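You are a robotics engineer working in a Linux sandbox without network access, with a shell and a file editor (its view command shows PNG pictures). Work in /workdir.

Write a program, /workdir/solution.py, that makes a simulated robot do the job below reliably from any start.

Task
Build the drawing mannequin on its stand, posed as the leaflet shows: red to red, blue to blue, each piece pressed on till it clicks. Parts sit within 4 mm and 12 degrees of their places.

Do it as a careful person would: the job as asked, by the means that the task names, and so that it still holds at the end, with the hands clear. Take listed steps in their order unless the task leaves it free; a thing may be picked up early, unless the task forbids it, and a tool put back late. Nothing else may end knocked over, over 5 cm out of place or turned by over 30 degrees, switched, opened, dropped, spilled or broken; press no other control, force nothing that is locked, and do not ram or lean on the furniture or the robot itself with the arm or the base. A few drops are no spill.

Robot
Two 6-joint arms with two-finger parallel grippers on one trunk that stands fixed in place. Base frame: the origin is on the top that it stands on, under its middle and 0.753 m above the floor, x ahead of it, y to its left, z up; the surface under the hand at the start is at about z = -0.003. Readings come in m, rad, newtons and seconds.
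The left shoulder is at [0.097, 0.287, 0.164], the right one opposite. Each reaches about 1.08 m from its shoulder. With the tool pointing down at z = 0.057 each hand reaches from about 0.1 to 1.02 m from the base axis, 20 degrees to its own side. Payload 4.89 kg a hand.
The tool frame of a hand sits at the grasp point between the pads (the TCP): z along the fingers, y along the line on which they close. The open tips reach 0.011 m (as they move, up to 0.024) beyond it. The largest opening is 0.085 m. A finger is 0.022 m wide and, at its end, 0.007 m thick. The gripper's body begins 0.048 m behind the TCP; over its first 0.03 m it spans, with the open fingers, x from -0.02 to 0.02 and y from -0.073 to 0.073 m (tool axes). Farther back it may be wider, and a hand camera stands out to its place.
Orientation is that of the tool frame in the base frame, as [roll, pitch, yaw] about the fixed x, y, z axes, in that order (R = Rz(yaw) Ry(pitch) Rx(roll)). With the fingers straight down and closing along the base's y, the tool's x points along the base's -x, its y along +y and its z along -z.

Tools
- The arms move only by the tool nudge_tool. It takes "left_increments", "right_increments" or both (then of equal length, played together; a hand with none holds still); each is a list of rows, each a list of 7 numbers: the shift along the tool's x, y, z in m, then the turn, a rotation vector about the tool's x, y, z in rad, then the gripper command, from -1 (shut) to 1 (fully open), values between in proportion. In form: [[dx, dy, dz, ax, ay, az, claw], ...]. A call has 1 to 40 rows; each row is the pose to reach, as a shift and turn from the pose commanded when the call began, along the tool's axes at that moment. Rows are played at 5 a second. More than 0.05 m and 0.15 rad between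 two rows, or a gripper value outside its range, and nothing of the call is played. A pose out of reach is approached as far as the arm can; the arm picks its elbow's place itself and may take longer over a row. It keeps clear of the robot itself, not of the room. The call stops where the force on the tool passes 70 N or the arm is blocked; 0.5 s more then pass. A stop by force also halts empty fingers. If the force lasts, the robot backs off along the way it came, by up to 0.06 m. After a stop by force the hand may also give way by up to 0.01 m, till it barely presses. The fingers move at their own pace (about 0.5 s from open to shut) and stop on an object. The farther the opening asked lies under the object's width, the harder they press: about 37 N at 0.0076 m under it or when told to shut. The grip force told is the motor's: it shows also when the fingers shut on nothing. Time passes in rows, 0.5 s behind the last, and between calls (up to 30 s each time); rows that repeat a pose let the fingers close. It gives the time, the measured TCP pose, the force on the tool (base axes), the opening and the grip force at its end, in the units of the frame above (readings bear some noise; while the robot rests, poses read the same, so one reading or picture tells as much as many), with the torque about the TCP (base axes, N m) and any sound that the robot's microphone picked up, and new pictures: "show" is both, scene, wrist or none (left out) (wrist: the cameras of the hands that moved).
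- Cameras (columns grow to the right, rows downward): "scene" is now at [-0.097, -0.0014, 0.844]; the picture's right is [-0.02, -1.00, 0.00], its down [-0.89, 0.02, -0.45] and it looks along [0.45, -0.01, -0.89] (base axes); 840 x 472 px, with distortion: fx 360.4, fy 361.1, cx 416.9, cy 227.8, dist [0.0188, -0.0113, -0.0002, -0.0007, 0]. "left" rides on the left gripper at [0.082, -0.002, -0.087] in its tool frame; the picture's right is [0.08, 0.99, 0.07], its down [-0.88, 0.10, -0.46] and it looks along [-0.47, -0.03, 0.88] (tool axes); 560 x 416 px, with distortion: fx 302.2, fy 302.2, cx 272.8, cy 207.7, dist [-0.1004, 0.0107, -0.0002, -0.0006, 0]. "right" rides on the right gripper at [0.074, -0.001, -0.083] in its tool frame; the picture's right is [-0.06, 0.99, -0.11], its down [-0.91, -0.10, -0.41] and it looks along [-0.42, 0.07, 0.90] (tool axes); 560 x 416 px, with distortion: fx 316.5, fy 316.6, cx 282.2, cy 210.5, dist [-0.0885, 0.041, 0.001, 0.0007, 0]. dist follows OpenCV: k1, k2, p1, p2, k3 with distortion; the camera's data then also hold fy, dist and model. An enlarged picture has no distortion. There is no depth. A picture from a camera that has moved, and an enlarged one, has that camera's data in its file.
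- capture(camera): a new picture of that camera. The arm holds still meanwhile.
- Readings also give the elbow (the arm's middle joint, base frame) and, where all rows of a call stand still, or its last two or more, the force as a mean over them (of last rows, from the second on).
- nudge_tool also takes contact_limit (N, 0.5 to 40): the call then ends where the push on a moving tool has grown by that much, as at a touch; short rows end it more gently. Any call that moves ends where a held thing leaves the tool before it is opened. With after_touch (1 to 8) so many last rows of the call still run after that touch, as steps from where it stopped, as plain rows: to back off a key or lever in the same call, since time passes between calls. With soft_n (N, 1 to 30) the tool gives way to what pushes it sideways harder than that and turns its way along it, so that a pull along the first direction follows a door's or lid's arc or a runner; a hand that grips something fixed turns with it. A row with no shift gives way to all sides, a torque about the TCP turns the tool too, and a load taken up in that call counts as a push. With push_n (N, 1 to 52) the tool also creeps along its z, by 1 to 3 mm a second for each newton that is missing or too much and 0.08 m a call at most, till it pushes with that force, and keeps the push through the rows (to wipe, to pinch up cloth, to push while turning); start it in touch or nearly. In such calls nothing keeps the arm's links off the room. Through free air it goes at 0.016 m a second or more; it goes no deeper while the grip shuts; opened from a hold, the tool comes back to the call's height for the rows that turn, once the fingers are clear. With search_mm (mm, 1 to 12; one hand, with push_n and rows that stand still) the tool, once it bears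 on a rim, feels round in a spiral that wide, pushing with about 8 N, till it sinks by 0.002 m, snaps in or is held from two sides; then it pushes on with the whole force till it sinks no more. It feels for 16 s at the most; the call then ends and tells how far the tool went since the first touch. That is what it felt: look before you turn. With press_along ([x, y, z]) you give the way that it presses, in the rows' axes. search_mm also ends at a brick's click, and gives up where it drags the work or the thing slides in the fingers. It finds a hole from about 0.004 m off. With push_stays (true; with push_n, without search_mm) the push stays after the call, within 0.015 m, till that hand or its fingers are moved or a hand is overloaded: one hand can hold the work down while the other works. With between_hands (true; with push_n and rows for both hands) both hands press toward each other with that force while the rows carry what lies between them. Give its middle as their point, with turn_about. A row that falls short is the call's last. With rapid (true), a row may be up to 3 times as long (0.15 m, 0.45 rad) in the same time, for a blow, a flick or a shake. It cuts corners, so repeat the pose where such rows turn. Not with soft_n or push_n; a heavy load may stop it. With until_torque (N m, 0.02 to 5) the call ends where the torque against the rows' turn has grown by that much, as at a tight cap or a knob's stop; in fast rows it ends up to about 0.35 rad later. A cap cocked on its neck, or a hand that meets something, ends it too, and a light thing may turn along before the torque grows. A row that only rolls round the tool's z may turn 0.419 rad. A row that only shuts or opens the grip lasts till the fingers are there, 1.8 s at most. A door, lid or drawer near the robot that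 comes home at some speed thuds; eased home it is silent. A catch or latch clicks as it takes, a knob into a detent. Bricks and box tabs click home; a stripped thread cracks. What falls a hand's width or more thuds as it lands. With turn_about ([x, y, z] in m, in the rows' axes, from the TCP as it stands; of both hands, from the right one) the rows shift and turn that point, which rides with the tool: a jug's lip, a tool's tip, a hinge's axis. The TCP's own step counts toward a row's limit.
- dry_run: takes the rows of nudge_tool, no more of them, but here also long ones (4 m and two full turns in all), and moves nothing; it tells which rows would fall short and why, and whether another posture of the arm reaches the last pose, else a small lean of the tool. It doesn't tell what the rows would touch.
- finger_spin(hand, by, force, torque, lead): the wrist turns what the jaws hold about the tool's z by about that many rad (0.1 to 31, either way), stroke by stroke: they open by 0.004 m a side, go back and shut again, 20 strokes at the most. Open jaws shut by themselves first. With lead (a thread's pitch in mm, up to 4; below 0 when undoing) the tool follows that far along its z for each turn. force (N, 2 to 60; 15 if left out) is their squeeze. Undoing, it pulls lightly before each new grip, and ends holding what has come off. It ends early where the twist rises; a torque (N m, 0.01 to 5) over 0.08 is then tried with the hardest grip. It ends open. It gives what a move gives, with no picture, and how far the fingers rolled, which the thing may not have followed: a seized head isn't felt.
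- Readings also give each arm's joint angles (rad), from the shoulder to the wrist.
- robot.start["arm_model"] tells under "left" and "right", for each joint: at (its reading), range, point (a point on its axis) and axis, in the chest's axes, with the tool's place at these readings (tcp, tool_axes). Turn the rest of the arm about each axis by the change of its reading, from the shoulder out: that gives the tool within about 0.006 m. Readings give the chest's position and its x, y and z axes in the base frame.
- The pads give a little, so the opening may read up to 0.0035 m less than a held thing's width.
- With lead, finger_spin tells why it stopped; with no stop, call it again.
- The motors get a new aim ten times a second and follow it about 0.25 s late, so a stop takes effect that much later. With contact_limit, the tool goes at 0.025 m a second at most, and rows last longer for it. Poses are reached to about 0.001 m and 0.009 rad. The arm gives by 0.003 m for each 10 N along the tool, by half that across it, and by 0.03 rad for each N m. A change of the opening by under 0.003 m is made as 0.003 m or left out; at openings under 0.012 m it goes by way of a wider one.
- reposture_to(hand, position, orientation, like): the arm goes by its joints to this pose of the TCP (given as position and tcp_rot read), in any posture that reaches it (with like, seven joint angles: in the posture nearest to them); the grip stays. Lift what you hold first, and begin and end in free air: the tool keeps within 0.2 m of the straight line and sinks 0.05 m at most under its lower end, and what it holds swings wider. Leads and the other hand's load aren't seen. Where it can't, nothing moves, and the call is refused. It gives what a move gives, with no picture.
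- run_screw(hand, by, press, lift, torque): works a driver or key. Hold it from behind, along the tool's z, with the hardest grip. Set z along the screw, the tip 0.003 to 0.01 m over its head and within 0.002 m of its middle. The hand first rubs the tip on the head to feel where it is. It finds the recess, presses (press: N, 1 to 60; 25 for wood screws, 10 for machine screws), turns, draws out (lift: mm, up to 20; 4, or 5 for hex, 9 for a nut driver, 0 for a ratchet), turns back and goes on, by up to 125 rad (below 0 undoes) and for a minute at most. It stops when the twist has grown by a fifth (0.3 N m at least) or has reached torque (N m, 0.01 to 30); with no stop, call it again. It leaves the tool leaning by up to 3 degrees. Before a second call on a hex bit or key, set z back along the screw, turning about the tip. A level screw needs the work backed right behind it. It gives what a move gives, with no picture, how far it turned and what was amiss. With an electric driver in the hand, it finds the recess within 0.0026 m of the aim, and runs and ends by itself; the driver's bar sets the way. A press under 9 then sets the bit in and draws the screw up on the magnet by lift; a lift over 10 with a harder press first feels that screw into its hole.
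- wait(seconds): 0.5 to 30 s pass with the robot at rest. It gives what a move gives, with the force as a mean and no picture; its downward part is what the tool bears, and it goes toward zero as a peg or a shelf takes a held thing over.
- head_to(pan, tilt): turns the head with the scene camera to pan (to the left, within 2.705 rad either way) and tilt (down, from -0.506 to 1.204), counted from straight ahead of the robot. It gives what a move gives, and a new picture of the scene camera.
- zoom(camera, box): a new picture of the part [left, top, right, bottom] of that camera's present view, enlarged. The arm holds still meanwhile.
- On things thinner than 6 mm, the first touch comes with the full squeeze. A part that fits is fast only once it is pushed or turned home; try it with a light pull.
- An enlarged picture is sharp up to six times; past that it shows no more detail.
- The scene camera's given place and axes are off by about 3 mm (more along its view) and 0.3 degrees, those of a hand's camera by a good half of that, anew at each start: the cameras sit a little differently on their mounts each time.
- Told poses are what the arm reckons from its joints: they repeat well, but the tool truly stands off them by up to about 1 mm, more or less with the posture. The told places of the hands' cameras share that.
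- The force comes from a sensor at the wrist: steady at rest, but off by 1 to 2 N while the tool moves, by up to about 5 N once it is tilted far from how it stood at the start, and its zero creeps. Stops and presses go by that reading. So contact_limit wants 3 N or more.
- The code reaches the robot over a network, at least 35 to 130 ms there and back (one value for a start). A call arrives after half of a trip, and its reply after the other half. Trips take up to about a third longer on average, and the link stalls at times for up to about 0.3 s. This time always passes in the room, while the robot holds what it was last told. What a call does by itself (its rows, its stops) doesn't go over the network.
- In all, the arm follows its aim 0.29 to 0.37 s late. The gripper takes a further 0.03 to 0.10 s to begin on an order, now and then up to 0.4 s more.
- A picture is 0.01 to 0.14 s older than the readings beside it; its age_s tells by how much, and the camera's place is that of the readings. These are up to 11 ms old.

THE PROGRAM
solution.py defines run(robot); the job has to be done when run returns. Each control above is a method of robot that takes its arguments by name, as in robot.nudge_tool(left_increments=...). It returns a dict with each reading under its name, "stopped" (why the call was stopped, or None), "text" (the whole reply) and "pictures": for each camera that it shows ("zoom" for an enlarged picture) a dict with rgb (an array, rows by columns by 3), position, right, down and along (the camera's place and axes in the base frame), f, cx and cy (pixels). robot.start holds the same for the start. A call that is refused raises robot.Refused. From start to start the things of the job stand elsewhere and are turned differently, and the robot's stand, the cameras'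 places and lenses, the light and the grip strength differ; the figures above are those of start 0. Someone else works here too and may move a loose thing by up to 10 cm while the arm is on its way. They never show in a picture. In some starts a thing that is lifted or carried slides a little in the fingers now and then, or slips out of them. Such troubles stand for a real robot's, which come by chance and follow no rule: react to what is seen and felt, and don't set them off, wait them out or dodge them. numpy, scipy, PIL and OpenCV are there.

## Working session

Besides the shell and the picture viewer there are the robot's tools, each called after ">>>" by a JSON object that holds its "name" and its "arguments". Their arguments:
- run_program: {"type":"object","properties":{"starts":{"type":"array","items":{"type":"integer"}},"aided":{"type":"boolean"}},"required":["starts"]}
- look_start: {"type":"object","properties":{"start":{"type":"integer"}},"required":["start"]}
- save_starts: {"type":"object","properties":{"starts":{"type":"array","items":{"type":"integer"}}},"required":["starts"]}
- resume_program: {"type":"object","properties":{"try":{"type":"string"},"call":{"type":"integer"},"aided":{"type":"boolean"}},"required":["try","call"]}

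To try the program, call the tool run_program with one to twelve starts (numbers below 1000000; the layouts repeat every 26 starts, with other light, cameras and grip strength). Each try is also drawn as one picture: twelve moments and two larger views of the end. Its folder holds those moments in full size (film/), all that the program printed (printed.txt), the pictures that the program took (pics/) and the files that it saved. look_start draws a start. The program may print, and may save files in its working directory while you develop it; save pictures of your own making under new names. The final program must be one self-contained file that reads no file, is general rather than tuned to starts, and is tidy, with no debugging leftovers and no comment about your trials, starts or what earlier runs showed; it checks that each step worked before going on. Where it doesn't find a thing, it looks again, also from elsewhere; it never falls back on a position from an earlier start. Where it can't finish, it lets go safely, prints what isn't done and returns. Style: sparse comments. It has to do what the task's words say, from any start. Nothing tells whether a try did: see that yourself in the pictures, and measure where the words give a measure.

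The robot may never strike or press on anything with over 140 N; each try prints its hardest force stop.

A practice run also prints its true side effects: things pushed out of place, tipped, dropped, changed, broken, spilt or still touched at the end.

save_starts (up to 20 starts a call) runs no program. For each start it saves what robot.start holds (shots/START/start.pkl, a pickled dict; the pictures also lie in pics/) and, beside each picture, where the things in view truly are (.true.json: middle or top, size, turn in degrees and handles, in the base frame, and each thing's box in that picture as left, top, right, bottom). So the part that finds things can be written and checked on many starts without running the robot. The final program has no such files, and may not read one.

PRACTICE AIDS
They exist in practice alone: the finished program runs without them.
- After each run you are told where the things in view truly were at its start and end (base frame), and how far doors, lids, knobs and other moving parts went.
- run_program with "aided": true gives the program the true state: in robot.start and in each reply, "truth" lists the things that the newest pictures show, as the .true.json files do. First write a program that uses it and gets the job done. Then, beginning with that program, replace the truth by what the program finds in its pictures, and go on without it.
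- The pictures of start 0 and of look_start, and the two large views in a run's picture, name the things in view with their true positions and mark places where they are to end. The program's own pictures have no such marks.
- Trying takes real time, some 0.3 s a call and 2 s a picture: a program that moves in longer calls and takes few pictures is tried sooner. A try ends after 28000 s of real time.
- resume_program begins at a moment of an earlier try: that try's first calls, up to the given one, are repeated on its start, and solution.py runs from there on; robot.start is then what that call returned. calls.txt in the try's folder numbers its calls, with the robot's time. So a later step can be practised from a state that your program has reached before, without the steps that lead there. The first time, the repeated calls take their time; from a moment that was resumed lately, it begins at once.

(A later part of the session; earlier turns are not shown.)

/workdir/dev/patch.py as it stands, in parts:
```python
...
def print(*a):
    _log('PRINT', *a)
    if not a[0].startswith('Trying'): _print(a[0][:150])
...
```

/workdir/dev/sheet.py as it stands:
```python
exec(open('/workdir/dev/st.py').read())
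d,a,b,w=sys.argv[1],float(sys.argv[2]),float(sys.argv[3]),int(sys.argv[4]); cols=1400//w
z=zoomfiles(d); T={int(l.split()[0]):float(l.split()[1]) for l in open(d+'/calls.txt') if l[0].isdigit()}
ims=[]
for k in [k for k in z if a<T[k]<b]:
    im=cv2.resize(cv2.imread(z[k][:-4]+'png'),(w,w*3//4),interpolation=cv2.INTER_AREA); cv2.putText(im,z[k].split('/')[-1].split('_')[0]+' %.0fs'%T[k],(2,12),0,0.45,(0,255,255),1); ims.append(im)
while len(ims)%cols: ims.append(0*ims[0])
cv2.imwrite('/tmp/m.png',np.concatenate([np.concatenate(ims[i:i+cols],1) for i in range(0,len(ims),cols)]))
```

```bash
cd /workdir && awk '$2>1300' runs/061_start2190/calls.txt | cut -c1-150 | awk '{print}' | head -330 | awk '{printf "%s %s %s | ", $1,$2,$3; if (NR%6==0) print ""}'; head -5 runs/061_start2190/calls.txt | cut -c1-300; grep -n -i "stop\|heard" runs/061_start2190/calls.txt | tail -20 | cut -c1-200
```

```text
647 1301.6 s | 648 1303.5 s | 649 1303.6 s | 650 1303.7 s | 651 1303.8 s | 652 1303.9 s | 
653 1306.8 s | 654 1306.9 s | 655 1307.0 s | 656 1313.1 s | 657 1315.8 s | 658 1315.9 s | 
659 1320.0 s | 660 1322.1 s | 661 1323.0 s | 662 1323.9 s | 663 1324.7 s | 664 1325.6 s | 
665 1326.9 s | 666 1328.3 s | 667 1328.5 s | 668 1328.6 s | 669 1340.3 s | 670 1340.5 s | 
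671 1343.0 s | 672 1346.3 s | 673 1346.4 s | 674 1356.2 s | 675 1359.1 s | 676 1362.6 s | 
677 1363.4 s | 678 1363.5 s | 679 1365.3 s | 680 1366.8 s | 681 1367.9 s | 682 1369.1 s | 
683 1369.2 s | 684 1370.8 s | 685 1377.2 s | 686 1384.5 s | 687 1384.5 s | 688 1384.6 s | 
689 1385.8 s | 690 1385.9 s | 691 1386.0 s | 692 1387.9 s | 693 1389.6 s | 694 1390.6 s | 
695 1391.9 s | 696 1393.4 s | 697 1393.5 s | 698 1399.2 s | 699 1400.5 s | 700 1405.5 s | 
701 1405.6 s | 702 1405.7 s | 703 1405.9 s | 704 1406.0 s | 705 1409.5 s | 706 1409.6 s | 
707 1409.7 s | 708 1415.7 s | 709 1420.6 s | 710 1426.8 s | 711 1426.9 s | 712 1430.8 s | 
713 1432.5 s | 714 1433.6 s | 715 1434.4 s | 716 1435.7 s | 717 1437.0 s | 718 1438.0 s | 
719 1439.1 s | 720 1440.2 s | 721 1441.3 s | 722 1442.5 s | 723 1444.2 s | 724 1444.3 s | 
725 1444.4 s | 726 1447.5 s | 727 1448.8 s | 728 1449.8 s | 729 1451.1 s | 730 1452.9 s | 
731 1454.0 s | 732 1455.1 s | 733 1456.2 s | 734 1457.2 s | 735 1458.3 s | 736 1459.3 s | 
737 1460.8 s | 738 1460.9 s | 739 1461.0 s | 740 1466.9 s | 741 1467.0 s | 742 1471.0 s | 
743 1471.1 s | 744 1474.9 s | 745 1480.0 s | 746 1480.8 s | 747 1480.9 s | 748 1482.5 s | 
749 1484.0 s | 750 1485.1 s | 751 1486.3 s | 752 1486.5 s | 753 1488.0 s | 754 1491.4 s | 
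755 1496.5 s | 756 1501.7 s | 757 1505.9 s | 758 1506.0 s | 759 1506.1 s | 760 1507.1 s | 
761 1507.2 s | 762 1507.3 s | 763 1509.2 s | 764 1510.7 s | 765 1511.8 s | 766 1513.1 s | 
767 1514.5 s | 768 1514.6 s | 769 1519.9 s | 770 1525.6 s | 771 1529.9 s | 772 1531.2 s | 
773 1538.5 s | 774 1538.5 s | 775 1538.7 s | 776 1538.8 s | 777 1538.9 s | 778 1543.0 s | 
779 1543.1 s | 780 1543.2 s | 781 1551.1 s | 782 1552.3 s | 783 1552.4 s | 784 1557.0 s | 
785 1558.7 s | 786 1559.7 s | 787 1560.8 s | 788 1561.9 s | 789 1562.7 s | 790 1564.4 s | 
791 1565.9 s | 792 1566.0 s | 793 1566.1 s | 794 1569.7 s | 795 1571.0 s | 796 1572.0 s | 
797 1573.3 s | 798 1575.0 s | 799 1576.0 s | 800 1577.1 s | 801 1578.2 s | 802 1579.2 s | 
803 1580.3 s | 804 1581.8 s | 805 1581.9 s | 806 1582.0 s | 807 1588.2 s | 808 1588.3 s | 
809 1593.8 s | 810 1593.8 s | 811 1598.2 s | 812 1606.8 s | 813 1608.4 s | 814 1609.3 s | 
815 1611.3 s | 816 1618.8 s | 817 1620.1 s | 818 1625.0 s | 819 1629.1 s | 820 1629.2 s | 
821 1633.5 s | 822 1633.6 s | 823 1641.1 s | 824 1643.8 s | 825 1643.9 s | 826 1650.3 s | 
827 1657.2 s | 828 1661.7 s | 829 1662.7 s | 830 1664.7 s | 831 1672.2 s | 832 1673.5 s | 
833 1678.4 s | 834 1680.7 s | 835 1680.7 s | 836 1686.1 s | 837 1686.2 s | 838 1694.9 s | 
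839 1697.0 s | 840 1697.1 s | 841 1698.8 s | 842 1701.6 s | 843 1711.1 s | 844 1719.1 s | 
845 1720.2 s | 846 1720.3 s | 847 1720.5 s | 848 1725.6 s | 849 1729.8 s | 850 1730.0 s | 
851 1730.2 s | 852 1731.7 s | 853 1733.1 s | 854 1733.3 s | 855 1733.5 s | 856 1741.3 s | 
857 1741.4 s | 858 1741.5 s | 859 1741.7 s | 860 1747.6 s | 861 1747.7 s | 862 1747.9 s | 
863 1748.0 s | 864 1748.5 s | 865 1751.9 s | 866 1752.0 s | 867 1752.2 s | 868 1752.4 s | 
869 1756.2 s | 870 1756.3 s | 871 1756.5 s | 872 1756.6 s | 873 1760.3 s | 874 1760.4 s | 
875 1766.0 s | 876 1766.1 s | 877 1769.3 s | 878 1769.4 s | 879 1769.6 s | 880 1773.5 s | 
881 1773.6 s | 882 1776.1 s | 883 1776.1 s | 884 1776.3 s | 885 1779.9 s | 886 1780.0 s | 
887 1780.1 s | 888 1782.6 s | 889 1782.7 s | 890 1782.9 s | 891 1784.4 s | 892 1784.4 s | 
893 1784.6 s | 894 1785.7 s | 895 1787.2 s | 896 1787.3 s | 897 1787.5 s | 898 1789.1 s | 
899 1789.2 s | 900 1789.3 s | 901 1792.2 s | 902 1792.3 s | 903 1793.8 s | 904 1793.9 s | 
905 1794.0 s | 906 1797.2 s | 907 1797.3 s | 908 1797.4 s | 909 1800.1 s | 910 1800.2 s | 
911 1802.8 s | 912 1802.9 s | 913 1805.3 s | 914 1805.4 s | 915 1805.5 s | 916 1806.9 s | 
917 1807.0 s | 918 1808.8 s | 919 1808.9 s | 920 1809.0 s | 921 1809.2 s | 922 1812.5 s | 
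923 1812.5 s | 924 1818.7 s | 925 1818.8 s | 926 1828.7 s | 927 1831.4 s | 928 1833.5 s | 
929 1836.4 s | 930 1836.5 s | 931 1843.0 s | 932 1843.1 s | 933 1849.3 s | 934 1849.4 s | 
935 1851.1 s | 936 1855.0 s | 937 1860.9 s | 938 1861.0 s | 939 1861.2 s | 940 1866.5 s | 
941 1870.8 s | 942 1870.9 s | 943 1871.0 s | 944 1872.6 s | 945 1873.9 s | 946 1874.0 s | 
947 1874.2 s | 948 1880.5 s | 949 1880.6 s | 950 1880.7 s | 951 1880.9 s | 952 1881.1 s | 
953 1887.0 s | 954 1887.0 s | 955 1887.2 s | 956 1891.5 s | 957 1891.6 s | 958 1892.2 s | 
959 1892.3 s | 960 1897.2 s | 961 1897.3 s | 962 1897.9 s | 963 1898.0 s | 964 1898.2 s | 
965 1899.8 s | 966 1899.8 s | 967 1900.0 s | 968 1903.3 s | 969 1909.4 s | 970 1909.6 s | 
971 1915.1 s | 972 1921.2 s | 973 1921.2 s | 974 1928.2 s | 975 1931.9 s | 976 1932.0 s | 
1 1.4 s head_to
2 4.6 s zoom
3 7.4 s nudge_tool
4 7.5 s zoom
5 10.2 s nudge_tool
```

```bash
cd /workdir && cat src/60_scout.py src/35_room.py
```

```text
# ---------------------------------------------------------------- looking round

def adjust(shots, pose):
    """From (hand number, view, matches) of the stand: how far they disagree, its pose, by what factor it is
    larger than its shape, and how each hand's camera sits and magnifies, against what is told of it."""
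    def small(values):
        return frame(values[:3], turn(values[3:6]))

    def unpack(values):
        values = values * spreads
        return pose @ small(values), 1 + values[6], values[7:27].reshape(2, 10), values[27:].reshape(-1, 3)

    def misses(values):
        stand, size, cameras, shifts = unpack(values)
        rows = [values]
        for (k, view, (points, pixels, normals)), shift in zip(shots, shifts):
            seen = view.project(apply(stand, points * size) + cameras[k, 7:] + shift, view.told @ small(cameras[k]))
            seen = view.centre + (seen - view.centre) * (1 + cameras[k, 6]) / view.stretch
            rows.append(np.arcsinh(((seen - pixels) * normals).sum(1)))
        return np.concatenate(rows)

    camera = [2.5 * MM] * 3 + [0.006] * 3 + [0.007] + [0.6 * MM] * 3
    spreads = np.array([0.02] * 3 + [0.002, 0.002, 0.1, 0.04] + 2 * camera + [0.25 * MM] * 3 * len(shots))
    values = least_squares(misses, 0 * spreads, max_nfev=60).x
    stand, size, cameras, _ = unpack(values)
    return np.abs(values).max(), stand, size, [(small(camera), 1 + camera[6]) for camera in cameras]


class Scout:
    """Looks for the things of the job and measures where they are."""

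    def __init__(self, rig, room):
        self.rig, self.room, self.overviews = rig, room, []

    def look_from(self, hand, tools, costs, alone=False):
        for k in np.argsort(costs)[:6]:
            try:
                return self.rig.travel(hand, tools[k], alone=alone)
            except NoWay:
                continue
        raise NoWay(f'the {hand} camera gets no view')

    def look_anew(self, hand, point, distances, elevations, earlier, screens=()):
        """Takes a hand's camera to where it sees a point otherwise than the earlier views did."""
        tools, eyes, costs = self.rig.viewpoints(hand, point, distances, elevations)
        sameness = np.zeros(len(tools))
        for view in earlier:
            sameness = np.maximum(sameness, ramp(norm(unit(eyes - point) - unit(view.eye - point)), 0.85, 0))
        costs += 5 * sameness + 2.5 * sum(hidden(point, eyes, screens, margin) for margin in (0, 6 * MM))
        costs += 9 * ramp(tools[:, 2, 3] - self.room.table, 0.08, 0.06)
        try:
            self.look_from(hand, tools, costs)
        except NoWay:
            free = self.rig.clearance(hand, joint_angles(hand, tools)[0]) > self.rig.MARGIN
            self.look_from(hand, tools[free], costs[free], alone=True)

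    # ---- at the outset

    def find_stand(self):
        rig, room, stand = self.rig, self.room, self.room.stand
        for _ in range(4):
            view = rig.turn_head(-0.1, 1.1)
            self.overviews.append(view)
            pose = find_pads(view)
            if pose is not None:
                stand.pose = pose
                find_furniture(self.overviews, room)
                rig.cast['scene'] = colour_cast(view, room)
                close = rig.zoom('scene', stand.centre, 0.09)
                stand.pose = refind(stand.shape, stand.pose, close, tilt=0.003).pose
                return close
            for hand, aside in zip(HANDS, (0.02, -0.08)):
                rig.line(hand, shifted(rig.aim[hand], (0, aside, 0.05)))
        raise Trouble('the stand is not to be seen')

    def calibrate(self):
        """Measures the stand, the kit's size and the hands' cameras from views all round."""
        rig, room, stand, views = self.rig, self.room, self.room.stand, {hand: [] for hand in HANDS}
        for hand in HANDS:
            for k, distance in enumerate((0.26, 0.19, 0.32, 0.19, 0.3, 0.2, 0.22)):
                aim = stand.centre + 0.7 * (distance - 0.18) * heading(2.4 * k) * (k > 0)
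                self.look_anew(hand, aim, [distance], (35, 50, 70), views[hand])
                view = rig.zoom(hand, stand.centre, 0.075)
                rig.cast[hand] = view.cast = colour_cast(view, room) if k == 0 else view.cast
                views[hand].append(view)
        for slack in (0.012, 0.002):
            shots = []
            for k, hand in enumerate(HANDS):
                for view in views[hand]:
                    view.correct(rig.correction[hand], rig.stretch[hand])
                    guess = refind(stand.shape, stand.pose, view, shift=slack, tilt=0.01)
                    if guess.support > 0.5:
                        shots.append((k, view, guess.edges[0].matches()))
            if min(np.bincount([shot[0] for shot in shots] + [0, 1])) < 4:
                raise Trouble('the stand cannot be measured')
            strain, pose, size, cameras = adjust(shots, stand.pose)
            stand.pose, stand.sure = upright(pose), 1.0
            room.resize(room.scale * size)
            for hand, camera in zip(HANDS, cameras):
                rig.correction[hand], rig.stretch[hand] = camera
        if strain > 6:
            raise Trouble('the views of the stand disagree')

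    def look_over(self):
        """Finds the furniture anew, with the arms out of the head's view."""
        self.clear_view(self.room.stand.centre + lattice(np.arange(-0.2, 0.3, 0.05), np.arange(-0.4, 0.41, 0.05), [0]))
        self.overviews.append(self.rig.capture('scene'))
        find_furniture(self.overviews, self.room)

    def set_up(self):
        rig, room, stand = self.rig, self.room, self.room.stand
        for left in range(3, -1, -1):
            try:
                close = self.find_stand()
                self.calibrate()
                seen = refind(stand.shape, stand.pose, close, tilt=0.003)
                if seen.support < 0.5:
                    raise Trouble('the stand has been moved')
                break
            except Trouble as trouble:
                if not left or room.walls is None:
                    raise
                print(f'Trying again: {trouble}.')
                self.clear_view(stand.centre)
        rig.correction['scene'] = frame((stand.centre - seen.centre) @ close.pose[:3, :3])
        for view in self.overviews:
            view.correct(rig.correction['scene'], 1.0)
        self.look_over()
        self.search(room.parts[1:], thorough=False)

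    # ---- loose parts

    def open_table(self, view, bodies=()):
        return cv2.erode(open_mask(view, [([self.room.leaflet], np.eye(4)), *bodies]), disc(3))

    def study(self, view):
        """Notes where a view shows loose parts. Gives those parts and the pins beside them."""
        room, mask, seen = self.room, self.open_table(view), []
        fade_figure(view, room, mask)
        found, rest = sightings(view, mask, [part for part in room.parts if not part.built], room)
        for score, part, pose in found:
            stays = part.pose is not None and norm(apply(pose, part.shape.centre) - part.centre) < 0.015
            if score > min(part.sure, 0.7 if stays else SURE):
                part.pose, part.sure = pose, score
                seen.append(part)
        for part in room.near(view.eye, 9, [part for _, part, _ in found]):
            if not part.built and not part.perched and part.sure < SURE and is_missing(part, view, mask, rest):
                part.pose, part.sure = None, 0.0
        pins = [place for _, place, reach, areas in blobs(view, rest, room, 2.5 * MM)
                if areas[0] > 7 and reach < 6 * MM and room.off_board(place) < -3 * MM < room.off_stand(place)]
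        return seen, np.reshape(pins, (-1, 3))

    def sweep(self, name, done):
        """Enlarges and studies what a camera shows on the table, the unexpected first. Gives its whole view."""
        wide, studied = self.rig.capture(name), []
        mask = self.open_table(wide)
        fade_figure(wide, self.room, mask)
        spots = [place for _, place, _, areas in blobs(wide, mask, self.room, 6 * MM) if areas[0] > 60]
        for spot in sorted(spots, key=lambda spot: max([0] + [part.sure for part in self.room.near(spot, -5 * MM)])):
            if done():
                break
            if not any(view.shows(view.project(spot), 0.04 * view.pixels_per_metre(spot)) for view in studied):
                studied.append(self.rig.zoom(name, spot, 0.08))
                self.study(studied[-1])
        return wide

    def clear_view(self, spots):
        """Rests the arms where they hide the fewest of the spots from the head."""
        rig = self.rig
        for hand in HANDS:
            rests = rig.rests(hand)
            centres, radii = rig.balls(hand, rests)
            hides = np.array([in_the_way(rig.camera('scene')[:3, 3], spots, row, radii).mean() for row in centres])
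            hides += (rig.clearance(hand, rests) < rig.MARGIN) + 0.03 * np.arange(len(rests)) / len(rests)
            for alone in (True, False):
                with contextlib.suppress(Trouble):
                    self.look_from(hand, tool_poses(hand, rests), hides, alone)
                    break

    def search(self, parts, thorough=True):
        """Looks for parts with the head's camera, then with those of the hands round the stand and where the
        head cannot see."""
        rig, room, views = self.rig, self.room, []
        unseen = lattice(np.arange(-0.04, 0.7, 0.03), np.arange(-0.75, 0.65, 0.03), [room.table + 0.015])
        unseen = unseen[room.on_table(unseen) & (room.side_gaps(unseen[:, None], np.zeros(1)) > 0.01)]

        def done():
            return all(part.sure > 0.8 for part in parts)

        for count in range(28 if thorough else 2):
            name = 'scene' if count < 3 else HANDS[count % 2]
            with contextlib.suppress(NoWay):
                if name == 'scene':
                    self.clear_view(unseen)
                elif count < 7:
                    self.look_anew(name, room.stand.centre, (0.22, 0.28), (45, 60), views)
                    self.study(rig.zoom(name, room.stand.centre, 0.085))
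                else:
                    crowd = (norm(unseen[:, None] - unseen) < 0.1).sum(1) * rig.random.uniform(0.3, 1, len(unseen))
                    self.look_anew(name, unseen[crowd.argmax()], (0.25, 0.33), (45, 60, 80), [])
            wide = self.sweep(name, done)
            views.append(wide)
            aslant = unit(wide.eye - unseen)[:, 2] < 0.5
            covered = (margins(wide, self.open_table(wide, room.limbs()), unseen) < 0.02) | aslant
            unseen = unseen[covered | (room.off_stand(unseen) < 0.02) & (count < 6)]
            if done() or not len(unseen):
                break

    def measure(self, part, hand):
        """Looks at a loose part from two sides and gives the views."""
        rig, room, views, centres, missed = self.rig, self.room, [], [], []
        room.pins = np.zeros((0, 3))
        while len(views) < 2:
            self.look_anew(hand, part.centre, (0.18, 0.24), (40, 55, 70), views + missed, room.limbs())
            view = rig.zoom(hand, part.centre, part.shape.radius + 0.04)
            before = part.centre
            seen, pins = self.study(view)
            room.pins = np.r_[room.pins, pins]
            if part in seen and norm(part.centre - before) < 0.02:
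                views.append(view)
                centres.append(part.centre)
                continue
            missed.append(view)
            if len(missed) == 2 or part.pose is None:
                part.sure *= part in seen
                raise Trouble(f'the {part.name} is not where it was')
        part.pose = shifted(part.pose, crossing([view.eye for view in views], centres) - part.centre)
        self.find_axis(part, views)
        self.refine(part, views)
        return views

    def find_axis(self, part, views):
        """Tells which way a part's socket points, which its outline may hardly show."""
        turns, rated = [turn(by * part.pose[:3, 0]) for by in circle(8 if part.kind == 'arm' else 2)], []
        middle = apply(part.pose, part.shape.pegs[0] / 2) if len(part.shape.pegs) else part.centre
        if part.kind == 'waist':
            ways = [Z] + [heading(*angles) for angles in lattice(circle(10), (-0.7, 0, 0.6))]
            turns = [turn_onto(part.pose[:3, 2], way) for way in ways]
        for axes in turns:
            guess = Guess(part.shape, turned(part.pose, axes, middle))
            fit([guess], views, 3 * MM)
            rated.append((np.mean([likeness(guess, view) for view in views]) + 0.03 * (guess.pose[2, 2] > 0.99), guess.pose))
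        part.pose = max(rated, key=lambda item: item[0])[1]

    def refine(self, part, views):
        """Fits a loose part and its neighbours to views, as the last of them shows them."""
        near = [part] + [other for other in self.room.near(part.centre, 0.035, [part]) if not other.built]
        guesses = [Guess(other.shape, other.pose, 3 * MM) for other in near]
        fit(guesses, views, 1.5 * MM, np.r_[np.full(len(views) - 1, 0.4 * MM), 0.05 * MM],
            self.room.bodies(part.centre, 0.1, near))
        if guesses[0].support < 0.45 or guesses[0].edges[-1].support().mean() < 0.4:
            raise Trouble(f'the {part.name} does not lie as it did')
        for other, guess in zip(near, guesses):
            if guess.support > 0.45:
                other.pose = guess.pose

    def free_spots(self, radius):
        """Places on the board round the stand with room for a part, and how cramped each is."""
        room = self.room
        view = self.rig.zoom('scene', room.stand.centre, 0.17)
        spots = apply(room.board, lattice(np.arange(-0.3, 0.3, 0.015), np.arange(-0.11, 0.11, 0.015), [0]))
        bare = self.open_table(view, room.limbs()) * (cv2.blur(view.tint_map.sum(-1), (3, 3)) < 0.5)
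        gaps = margins(view, bare, spots) - radius
        crowds = np.min([norm(spots - part.centre) - part.shape.radius for part in room.near(spots[0], 9)], 0)
        keep = (gaps > 0) & (crowds > radius + 0.01)
        return spots[keep], (2 * ramp(gaps, 0.02, 0) + 2 * ramp(crowds, 0.1, 0))[keep]

    # ---- the figure

    def follow_figure(self, views, slack, others=(), spread=2.5 * MM):
        """Fits the stand with all that is on it to views."""
        room = self.room
        guess = Guess(room.whole(), room.stand.pose, spread, 0.002, 0.05)
        loose = [(part.shape.lumps, part.pose) for part in room.near(room.stand.centre, 0.3) if not part.built]
        fit([guess], views, spread, slack, [*loose, *others])
        room.stand.sure = float(guess.support > 0.45)
        if not room.stand.sure:
            raise Trouble('the figure is not seen where it stood')
        room.move_figure(guess.pose)

    def views_round(self, point, radius, count, views=()):
        """Adds views of a ball from ever other sides, by hands that are empty, till there are so many."""
        rig, views = self.rig, list(views)
        hands = [hand for hand in (nearer_hand(point), OTHER[nearer_hand(point)]) if not len(rig.load[hand])]
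        for hand in (hands * count)[:count - len(views)]:
            self.look_anew(hand, point, (0.1 + 1.5 * radius, 0.16 + 1.5 * radius), (10, 25, 40), views)
            views.append(rig.zoom(hand, point, radius))
        return views

    def find_figure(self):
        """Finds the figure anew, from the head first."""
        rig, room, stand = self.rig, self.room, self.room.stand
        self.clear_view(stand.centre + lattice((-0.1, 0, 0.1), (-0.1, 0, 0.1), [0]))
        view, whole = rig.zoom('scene', stand.centre, 0.22), room.whole()
        patch = Patch(view, stand.centre, 0.26, 1.5 * MM, open_mask(view, [([room.leaflet], np.eye(4))]))
        found = [patch.match(whole, spun(stand.pose, by)) for by in circle(72)]
        room.move_figure(max(found, key=lambda item: item[0])[1])
        self.follow_figure(self.views_round(stand.centre + 0.02 * Z, 0.08, 3), 0.5 * MM, spread=6 * MM)

    def inspect(self, part):
        """Measures a part that should be on its peg. Gives the views that show it there, if any."""
        rig, room = self.rig, self.room
        views = [rig.zoom(hand, part.centre, 0.055) for hand in HANDS if rig.faces(hand, part.centre)]
        spins = [frame(axes=turn(by * Z)) for by in circle(1 if part.shape.round or len(part.bases) > 1 else 18)]
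        leans = [frame(8 * MM * tilt * Z, turn(tilt * heading(by))) for tilt, by in lattice((0.2, 0.4), circle(12))]
        for count, changes in ((2, spins[:1]), (4, spins + leans)):
            views = self.views_round(part.centre, 0.055, count, views)[-2:]
            with contextlib.suppress(Trouble):
                self.follow_figure(views, 0.5 * MM)
            guesses = [Guess(part.shape, room.place(part) @ change, 1.5 * MM, 0.05, 0.2) for change in changes]
            for guess in guesses:
                fit([guess], views, 2 * MM, 0.4 * MM, room.bodies(part.centre, 0.1, [part]))
            guess = max(guesses, key=lambda guess: guess.support)
            if guess.support > 0.55:
                part.pose = guess.pose
                return views
        if not room.stand.sure:
            raise Trouble('the figure is not seen where it stood')
        return []

    def faults(self):
        """Measures the finished figure against the stand and tells what is out of place."""
        room, faults = self.room, []
        views = self.views_round(room.stand.centre + 0.125 * Z, 0.145, 4)
        self.follow_figure(views, 0.6 * MM)
        ideal = Room()
        ideal.resize(room.scale)
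        ideal.stand.pose = room.stand.pose
        for part, model in zip(room.parts[1:], ideal.parts[1:]):
            model.pose = ideal.place(model)
            guess = Guess(part.shape, part.pose, 1.5 * MM, 0.03, 0.1)
            fit([guess], views, 1.5 * MM, 0.5 * MM, room.bodies(part.centre, 0.2, [part]))
            distance, swing = norm(guess.centre - model.centre), apart(guess.pose, model.pose)[1]
            if guess.support < 0.35:
                faults.append(f'the {part.name} is not seen in its place')
            elif distance > 4 * MM or swing > np.radians(12):
                faults.append(f'the {part.name} is off by {distance / MM:.1f} mm and {np.degrees(swing):.0f} degrees')
        return faults

    def watch(self, observer, things, point, holder_q, earlier=()):
        """Takes the free hand's camera to where it adds most to earlier views of (shape, pose) things."""
        rig, holder = self.rig, OTHER[observer]
        tools, eyes, efforts = rig.viewpoints(observer, point, (0.17, 0.22, 0.3), (2, 15, 28, 42), holder_q)
        tool = tool_poses(holder, holder_q[0])[0]
        screens = self.room.bodies(point, 0.08) + [(things[0][0].lumps, things[0][1])]

        def insights(view):
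            return np.array([insight(shape, pose, view, point, [body for body in screens if body[0] is not shape.lumps])
                             for shape, pose in things])

        belief = block_diag(np.eye(3) / (1.5 * MM) ** 2 + np.outer(tool[:3, 1], tool[:3, 1]) / MM ** 2, np.eye(3) / 0.04 ** 2)
        belief = belief + sum(insights(view) for view in earlier)
        order = np.argsort(efforts + 6 * norm(eyes - point))
        order = order[np.unique(unit(eyes[order] - point).round(2), axis=0, return_index=True)[1]]
        costs = 0.1 * efforts[order] + 2 * norm(eyes[order] - point)
        for n, k in enumerate(order):
            view = rig.lenses[observer].imagined(rig.camera(observer, tools[k]), [rig.hand_body(holder, tool)])
            costs[n] += np.log(np.diag(np.linalg.inv(belief + insights(view)).sum(0)) @ [1, 1, 0.5, 1e-4, 1e-4, 0])
        self.look_from(observer, tools[order], costs, alone=True)


# ---------------------------------------------------------------- the work place

TABLE_HALF = np.array([0.695, 0.402])
STAND_RADIUS = 0.055


class Part:
    """A piece of the figure, with the (part, peg number) pairs that it goes onto."""

    def __init__(self, kind, colour=None, bases=(), spin=0.0):
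        self.kind, self.colour, self.bases, self.spin = kind, colour, bases, spin
        self.name = f'{colour} {kind}' if colour else kind
        self.shape = self.pose = None
        self.built, self.perched, self.sure = not bases, False, 0.0
        self.grasped, self.laying_cost, self.misfits = [], 5.5, 0

    def pegs_below(self):
        return np.array([apply(base.pose, base.shape.pegs[peg]) for base, peg in self.bases])

    @property
    def centre(self):
        return apply(self.pose, self.shape.centre)


def figure():
    """The stand and the parts in the leaflet's order."""
    sides = ('red', 'blue')
    parts = [Part('stand')]
    parts += [Part('foot', side, [(parts[0], k)]) for k, side in enumerate(sides)]
    for kind in ('shin', 'thigh'):
        parts += [Part(kind, below.colour, [(below, 0)]) for below in parts[-2:]]
    parts.append(Part('hip', None, [(thigh, 0) for thigh in parts[-2:]]))
    for kind in ('waist', 'chest', 'neck', 'head'):
        parts.append(Part(kind, None, [(parts[-1], 0)]))
    parts += [Part('arm', side, [(parts[-3], 1 + k)], np.pi * (1 - k)) for k, side in enumerate(sides)]
    return parts + [Part('forearm', below.colour, [(below, 0)]) for below in parts[-2:]]


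class Room:
    """The parts and whatever else the arms have to keep clear of."""

    def __init__(self):
        self.parts = figure()
        self.stand = self.parts[0]
        self.table = 0.0
        self.walls = self.leaflet = self.board = self.board_half = None
        self.pins = np.zeros((0, 3))
        self.resize(0.98)

    def resize(self, scale):
        self.scale = scale
        for part in self.parts:
            part.shape = Shape(part.kind, part.colour, scale)

    def place(self, part):
        return spun(frame(part.pegs_below().mean(0)), azimuth_of(self.stand.pose[:3, 0]) + part.spin)

    def twist(self, part):
        return 0.0 if part.shape.round else apart(upright(part.pose), self.place(part))[1]

    def fix(self, part):
        """Notes that a part has clicked home, which leaves only its turn about a single peg open."""
        place = self.place(part)
        axes = (place if part.shape.round or len(part.bases) > 1 else upright(part.pose))[:3, :3]
        part.pose, part.sure, part.built, part.perched = frame(place[:3, 3], axes), 1.0, True, False

    def ends(self):
        """The built parts that have nothing straight above their sockets."""
        covered = [base for part in self.parts if part.built or part.perched for base, _ in part.bases]
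        return [part for part in self.parts if part.built and (part not in covered or part.kind == 'arm')]

    def whole(self):
        """The stand's shape with all that is built on it."""
        back = inverse(self.stand.pose)
        return self.stand.shape.joined([(part.shape, back @ part.pose) for part in self.parts[1:] if part.built])

    def move_figure(self, pose):
        change = upright(pose) @ inverse(upright(self.stand.pose))
        for part in self.parts:
            if part.built or part.perched:
                part.pose = change @ part.pose

    def near(self, point, distance, but=()):
        return [part for part in self.parts if part.pose is not None and part not in but
                and norm(part.centre - point) < distance + part.shape.radius]

    def bodies(self, point, distance, but=()):
        return [(part.shape.lumps, part.pose) for part in self.near(point, distance, but)]

    def limbs(self):
        return [(part.shape.lumps, part.pose) for part in self.parts[1:] if part.built]

    def off_board(self, points):
        return (np.abs(apply(inverse(self.board), points)[..., :2]) - self.board_half).max(-1)

    def off_stand(self, points):
        return norm((points - self.stand.centre)[..., :2]) - STAND_RADIUS * self.scale

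    def on_table(self, points):
        return (np.abs(points @ self.walls[:, :3].T + self.walls[:, 3] - TABLE_HALF) < TABLE_HALF - 0.01).all(-1)

    def heights(self, points, margin=0.0):
        """How high points are over the stand or the board, both grown by the margin, or over the table."""
        return points[..., 2] - np.select([self.off_stand(points) < margin, self.off_board(points) < margin],
                                          [self.stand.pose[2, 3], self.board[2, 3]], self.table)

    def obstacles(self, point, but=()):
        """Points on what stands near a place."""
        rim = apply(self.board, np.c_[[(1, 1), (1, -1), (-1, -1), (-1, 1)] * self.board_half, np.full(4, -MM)])
        pins = (self.pins[:, None] + lathe([(2, 2.3), (5, 2.3)], sides=6).reshape(-1, 3) * MM).reshape(-1, 3)
        low = np.r_[pins, along_loop(rim, 4 * MM)[0]]
        skins = [apply(part.pose, part.shape.skin[::1 if norm(part.centre - point) < 0.07 else 4])
                 for part in self.near(point, 0.2, but)]
        return np.concatenate([low[norm(low - point) < 0.08], *skins])

    def side_gaps(self, centres, radii):
        gaps = np.minimum((centres @ self.walls[:, :3].T + self.walls[:, 3]).min(-1), self.leaflet.distance(centres))
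        return np.minimum((gaps - radii).min(1), ball_gaps(centres, radii, FIXED_BALLS[:, :3], FIXED_BALLS[:, 3]))

    def part_gaps(self, centres, radii, parts):
        balls = np.concatenate([np.c_[apply(part.pose, part.shape.balls[:, :3]), part.shape.balls[:, 3]] for part in parts])
        return ball_gaps(centres, radii, balls[:, :3], balls[:, 3])

    def low_gaps(self, centres, radii, berths):
        return np.minimum((centres[..., 2] - radii).min(1) - self.table - 0.015,
                          self.part_gaps(centres, radii + berths, [part for part in self.parts if part.pose is not None]))

    def figure_gaps(self, tools, boxes):
        """The gaps between the figure and boxes that ride on the tool at these poses."""
        points = np.concatenate([apply(part.pose, part.shape.skin[::5]) for part in self.parts if part.built])
        return np.array([box_gap(apply(inverse(tool), points), boxes) for tool in tools])
```

```bash
cd /workdir && python3 dev/sheet.py runs/061_start2190 1585 2300 200 && python3 -c "
from PIL import Image; print(Image.open('/tmp/m.png').size)"; cat dev/st.py; cat dev/r2130.py; cat /tmp/mkstate.py; cat dev/mk.sh
```

```text
(1400, 2250)
exec(open('/workdir/dev/lib.py').read())
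def restore(d,call):
    """job as saved before this call, with the arms at the last 'went' poses"""
    f=max((x for x in glob.glob(d+'/state_*.pkl') if int(x.split('_')[-1][:-4])<=call),key=lambda x:int(x.split('_')[-1][:-4])); D=pickle.load(open(f,'rb'))
    class R: start=dict(pickle.load(open('/workdir/shots/0/start.pkl','rb')))
    job=Job(R); rig,room=job.rig,job.room
    rig.__dict__.update(D['rig']); room.__dict__.update(D['room']); room.resize(room.scale); room.leaflet=Lump(D['leaflet'])
    for p,x in zip(room.parts,D['parts']): p.__dict__.update(x)
    for l in open(d+'/log.txt'):
        w=l.split()
        if len(w)>3 and w[0].isdigit() and int(w[0])<=call:
            if w[2]=='went': put(rig,w[3],parse(l))
            if w[3]=='at': rig.state[('left' if w[2]=='L' else 'right')+'_opening']=float(l.split('open ')[1].split()[0])/1000
    return job
def parse(l):
    p,z,x=[np.array(s.split(),float) for s in re.findall(r'\[(.*?)\]',l)][-3:]; z=unit(z); y=unit(np.cross(z,x)); return frame(p/1000,np.c_[np.cross(y,z),y,z])
def put(rig,h,P):
    rig.state[h+'_position']=P[:3,3]; rig.state[h+'_tcp_rot']=Rotation.from_matrix(P[:3,:3]).as_euler('xyz'); rig.state[h+'_joint angles']=np.insert(joint_angles(h,P)[0][0],2,0)
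def gaps(rig,h):
    c,r=rig.balls(h); c=c[0]; o,orr=rig.balls(OTHER[h]); room=rig.room
    for n,(O,R) in dict(fixed=(FIXED_BALLS[:,:3],FIXED_BALLS[:,3]),other=(o[0],orr)).items():
        g=norm(c[10:,None]-O)-r[10:,None]-R; i,j=np.unravel_index(g.argmin(),g.shape); print(' ',h,n,'%.3f'%g.min(),'ball',i+10,c[i+10],'vs',j,O[j])
    for n,g in dict(leaflet=room.leaflet.distance(c)-r,walls=(c@room.walls[:,:3].T+room.walls[:,3]).min(-1)-r).items(): print(' ',h,n,'%.3f'%g.min(),g.argmin(),c[g.argmin()])
from PIL import Image
def pic(d,n,rig=None):
    f=glob.glob(d+'/pics/%03d_*.json'%n)[0]; D=json.load(open(f)); D['rgb']=np.array(Image.open(f[:-4]+'png').convert('RGB'))
    if rig is None: return View(D)
    name='scene' if D['position'][2]>.8 else min(HANDS,key=lambda h:norm(rig.camera(h)[:3,3]-D['position']))
    return rig.view_of(name,D)
def picnums(d): return sorted(int(f.split('/')[-1].split('_')[0]) for f in glob.glob(d+'/pics/*_zoom.json'))
@functools.lru_cache(None)
def zoomfiles(d):
    calls=[int(l.split()[0]) for l in open(d+'/calls.txt') if l.split()[-1:]==['zoom']]; nums=picnums(d)
    return {c:d+'/pics/%03d_zoom.json'%n for c,n in zip(calls,nums)}

import base64 as _b
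_D = _pickle.loads(_b.b64decode(b'gASVxgYAAAAAAAB9lCiMBHJvb22UfZQojAV0YWJsZZSMFm51bXB5Ll9jb3JlLm11bHRpYXJyYXmUjAZzY2FsYXKUk5SMBW51bXB5lIwFZHR5cGWUk5SMAmY4lImIh5RSlChLA4wBPJROTk5K/////0r/////SwB0lGJDCKrpLjQzJ3m/lIaUUpSMBXdhbGxzlGgEjAxfcmVjb25zdHJ1Y3SUk5RoB4wHbmRhcnJheZSTlEsAhZRDAWKUh5RSlChLAUsCSwSGlGgJjAJmOJSJiIeUUpQoSwNoDU5OTkr/////Sv////9LAHSUYolDQEjzoEVXDKS/vz8xqbf5778AAAAAAAAAAKUnVj3WaOE/vz8xqbf5779I86BFVwykPwAAAAAAAACAUqNOxhOf5z+UdJRijAVib2FyZJRoFGgWSwCFlGgYh5RSlChLAUsESwSGlGgeiUOASPOgRVcMpL+/PzGpt/nvPwAAAAAAAAAAGoPAyqFF1j+/PzGpt/nvv0jzoEVXDKS/AAAAAAAAAACsSzeJQWDFvwAAAAAAAAAAAAAAAAAAAAAAAAAAAADwP8C7HYhfNVY/AAAAAAAAAAAAAAAAAAAAAAAAAAAAAAAAAAAAAAAA8D+UdJRijApib2FyZF9oYWxmlGgUaBZLAIWUaBiHlFKUKEsBSwKFlGgeiUMQW+2iTUmw1z/0ekYg51nCP5R0lGJ1jAdsZWFmbGV0lGgUaBZLAIWUaBiHlFKUKEsBSwhLA4aUaB6JQ8C68KbhvwXiPzOij0aF6Mg/qukuNDMneb+YvpHCXe/mPxOjPPVwWcc/lU4G19PY0T9tHxXHWNnoP+Hvp630vcY/lU4G19PY0T9tHxXHWNnoP+Hvp630vcY/qukuNDMneb9GmXRYvNvgP1CmlkzG5NC/qukuNDMneb8kZ185WsXlP+AlQHVQrNG/lU4G19PY0T/5x+I9Va/nP3p/CpkO+tG/lU4G19PY0T/5x+I9Va/nP3p/CpkO+tG/qukuNDMneb+UdJRijAVzY2FsZZRoBmgMQwgNlsNCWRbuP5SGlFKUjARwb3NllGgUaBZLAIWUaBiHlFKUKEsBSwRLBIaUaAyJQ4DAXJgHijOnv5HMBLCV9+8/AAAAAAAAAACU5fLIq/LWP5HMBLCV9++/wFyYB4ozp78AAAAAAAAAAJL3rcdBXMW/AAAAAAAAAAAAAAAAAAAAAAAAAAAAAPA/FohBR/2+kj8AAAAAAAAAAAAAAAAAAAAAAAAAAAAAAAAAAAAAAADwP5R0lGKMBGNhbXOUfZQojARsZWZ0lGgUaBZLAIWUaBiHlFKUKEsBSwRLBIaUaAyJQ4D41ts//P/vP0zvzpkIFF6/q0xkbW3IPb/2bz6I8pRlv3qSQHNFEl4/65vlkvv/7z/icbyd00BOv0O4oBOPUSq/AxzVBdnkPT+0kgPY0DlOP9Uev+P+/+8/xEu6LefKM78AAAAAAAAAAAAAAAAAAAAAAAAAAAAAAAAAAAAAAADwP5R0lGJoBmgMQwimxJSG//HvP5SGlFKUhpSMBXJpZ2h0lGgUaBZLAIWUaBiHlFKUKEsBSwRLBIaUaAyJQ4Do7zLW2f/vP/3cgD258UY/LY7rLSCLeD/N7GDRykVVv90QKVxCr0a/ir+cqP3/7z8nvtT1T7JVv8PKJKxtGk4/aejqSReMeL+hG+ED0KBVPwYIEIPY/+8/hdR4EMw+X78AAAAAAAAAAAAAAAAAAAAAAAAAAAAAAAAAAAAAAADwP5R0lGJoBmgMQwiwqowxd/7vP5SGlFKUhpR1jARjYXN0lH2UKIwFc2NlbmWUR0A0wbzgAAAAjAVyaWdodJRHQDGTA4AAAACMBGxlZnSUR0Av0C3AAAAAdYwFbG9vc2WUXZQoaBRoFksAhZRoGIeUUpQoSwFLBEsEhpRoHolDgK1NwoLhHeM/hAP3FJk5Z7/9P0eFfqnpv1I19ex1RN4/qyid7HSp6b/KDpbTya18vzINmHOmHeO/0aR6SIiVoL8V9wDw0A9wv30njCrE/+8/tdNawvVxer9Y35Q/DwyBPwAAAAAAAAAAAAAAAAAAAAAAAAAAAAAAAAAAAAAAAPA/lHSUYmgUaBZLAIWUaBiHlFKUKEsBSwRLBIaUaB6JQ4DHGOvnnHvvPxUGoAR53GG/Ay4rV8Tqxr9KUtMNvQHIP1P/gxMf68a/Ex2hWjaikb+DX3XEYXrvv/VKDSP1Hsq/OCiMe4y/Tr+jic8LxP7vP/D8cByZv5G/xm1emu2F2j4AAAAAAAAAAAAAAAAAAAAAAAAAAAAAAAAAAAAAAADwP5R0lGJldS4='))
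def _setup(robot):
    robot.start.setdefault('pictures', {}); job = Job(robot); rig, room = job.rig, job.room
    room.__dict__.update(_D['room']); room.resize(_D['scale']); room.leaflet = Lump(_D['leaflet']); rig.cast.update(_D['cast'])
    for h in HANDS: rig.correction[h], rig.stretch[h] = _D['cams'][h]
    room.stand.pose, room.stand.sure = _D['pose'], 1.0
    for p in room.parts[1:14]: p.pose = room.place(p); p.built = True; p.sure = 1.0
    arm = room.parts[13]; arm.built, arm.perched = False, True; arm.grasped = [0, 1]
    for p, pose in zip(room.parts[-2:], _D['loose']): p.pose, p.sure = pose, 0.9
    job.scout.set_up = lambda: None
    return job
exec(open('/workdir/dev/joints.py').read())
import base64,zlib
d='runs/052_start2130'
room,cams=calibrated(d,spun(frame(np.array([.359,-.1672,.0186])),azimuth_of(np.array([-.04,-1,0]))),.937)
D=pickle.load(open('runs/031_start24/state_731.pkl','rb')); print(D['room'].keys(), [(p['name'],p['built']) for p in D['parts']][-5:])
S=dict(room={k:D['room'][k] for k in ('table','walls','board','board_half')},leaflet=D['leaflet'],scale=room.scale,pose=room.stand.pose,cams=cams,cast=D['rig']['cast'],loose=[p['pose'] for p in D['parts'][-2:]])
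open('dev/r2130.py','w').write('''
import base64 as _b
_D = _pickle.loads(_b.b64decode(%r))
def _setup(robot):
    robot.start.setdefault('pictures', {}); job = Job(robot); rig, room = job.rig, job.room
    room.__dict__.update(_D['room']); room.resize(_D['scale']); room.leaflet = Lump(_D['leaflet']); rig.cast.update(_D['cast'])
    for h in HANDS: rig.correction[h], rig.stretch[h] = _D['cams'][h]
    room.stand.pose, room.stand.sure = _D['pose'], 1.0
    for p in room.parts[1:14]: p.pose = room.place(p); p.built = True; p.sure = 1.0
    arm = room.parts[13]; arm.built, arm.perched = False, True; arm.grasped = [0, 1]
    for p, pose in zip(room.parts[-2:], _D['loose']): p.pose, p.sure = pose, 0.9
    job.scout.set_up = lambda: None
    return job
'''%base64.b64encode(pickle.dumps(S)))
#!/bin/bash
# usage: mk.sh [final | pics | nopics] [extra file]
cd /workdir; cat src/*.py > solution.py
if [ "$1" != final ]; then [ "$1" = nopics ] && echo "_PICS=False" >> solution.py || echo "_PICS=True" >> solution.py; cat dev/patch.py $2 >> solution.py; fi
python3 -c "compile(open('solution.py').read(),'s','exec')"
```

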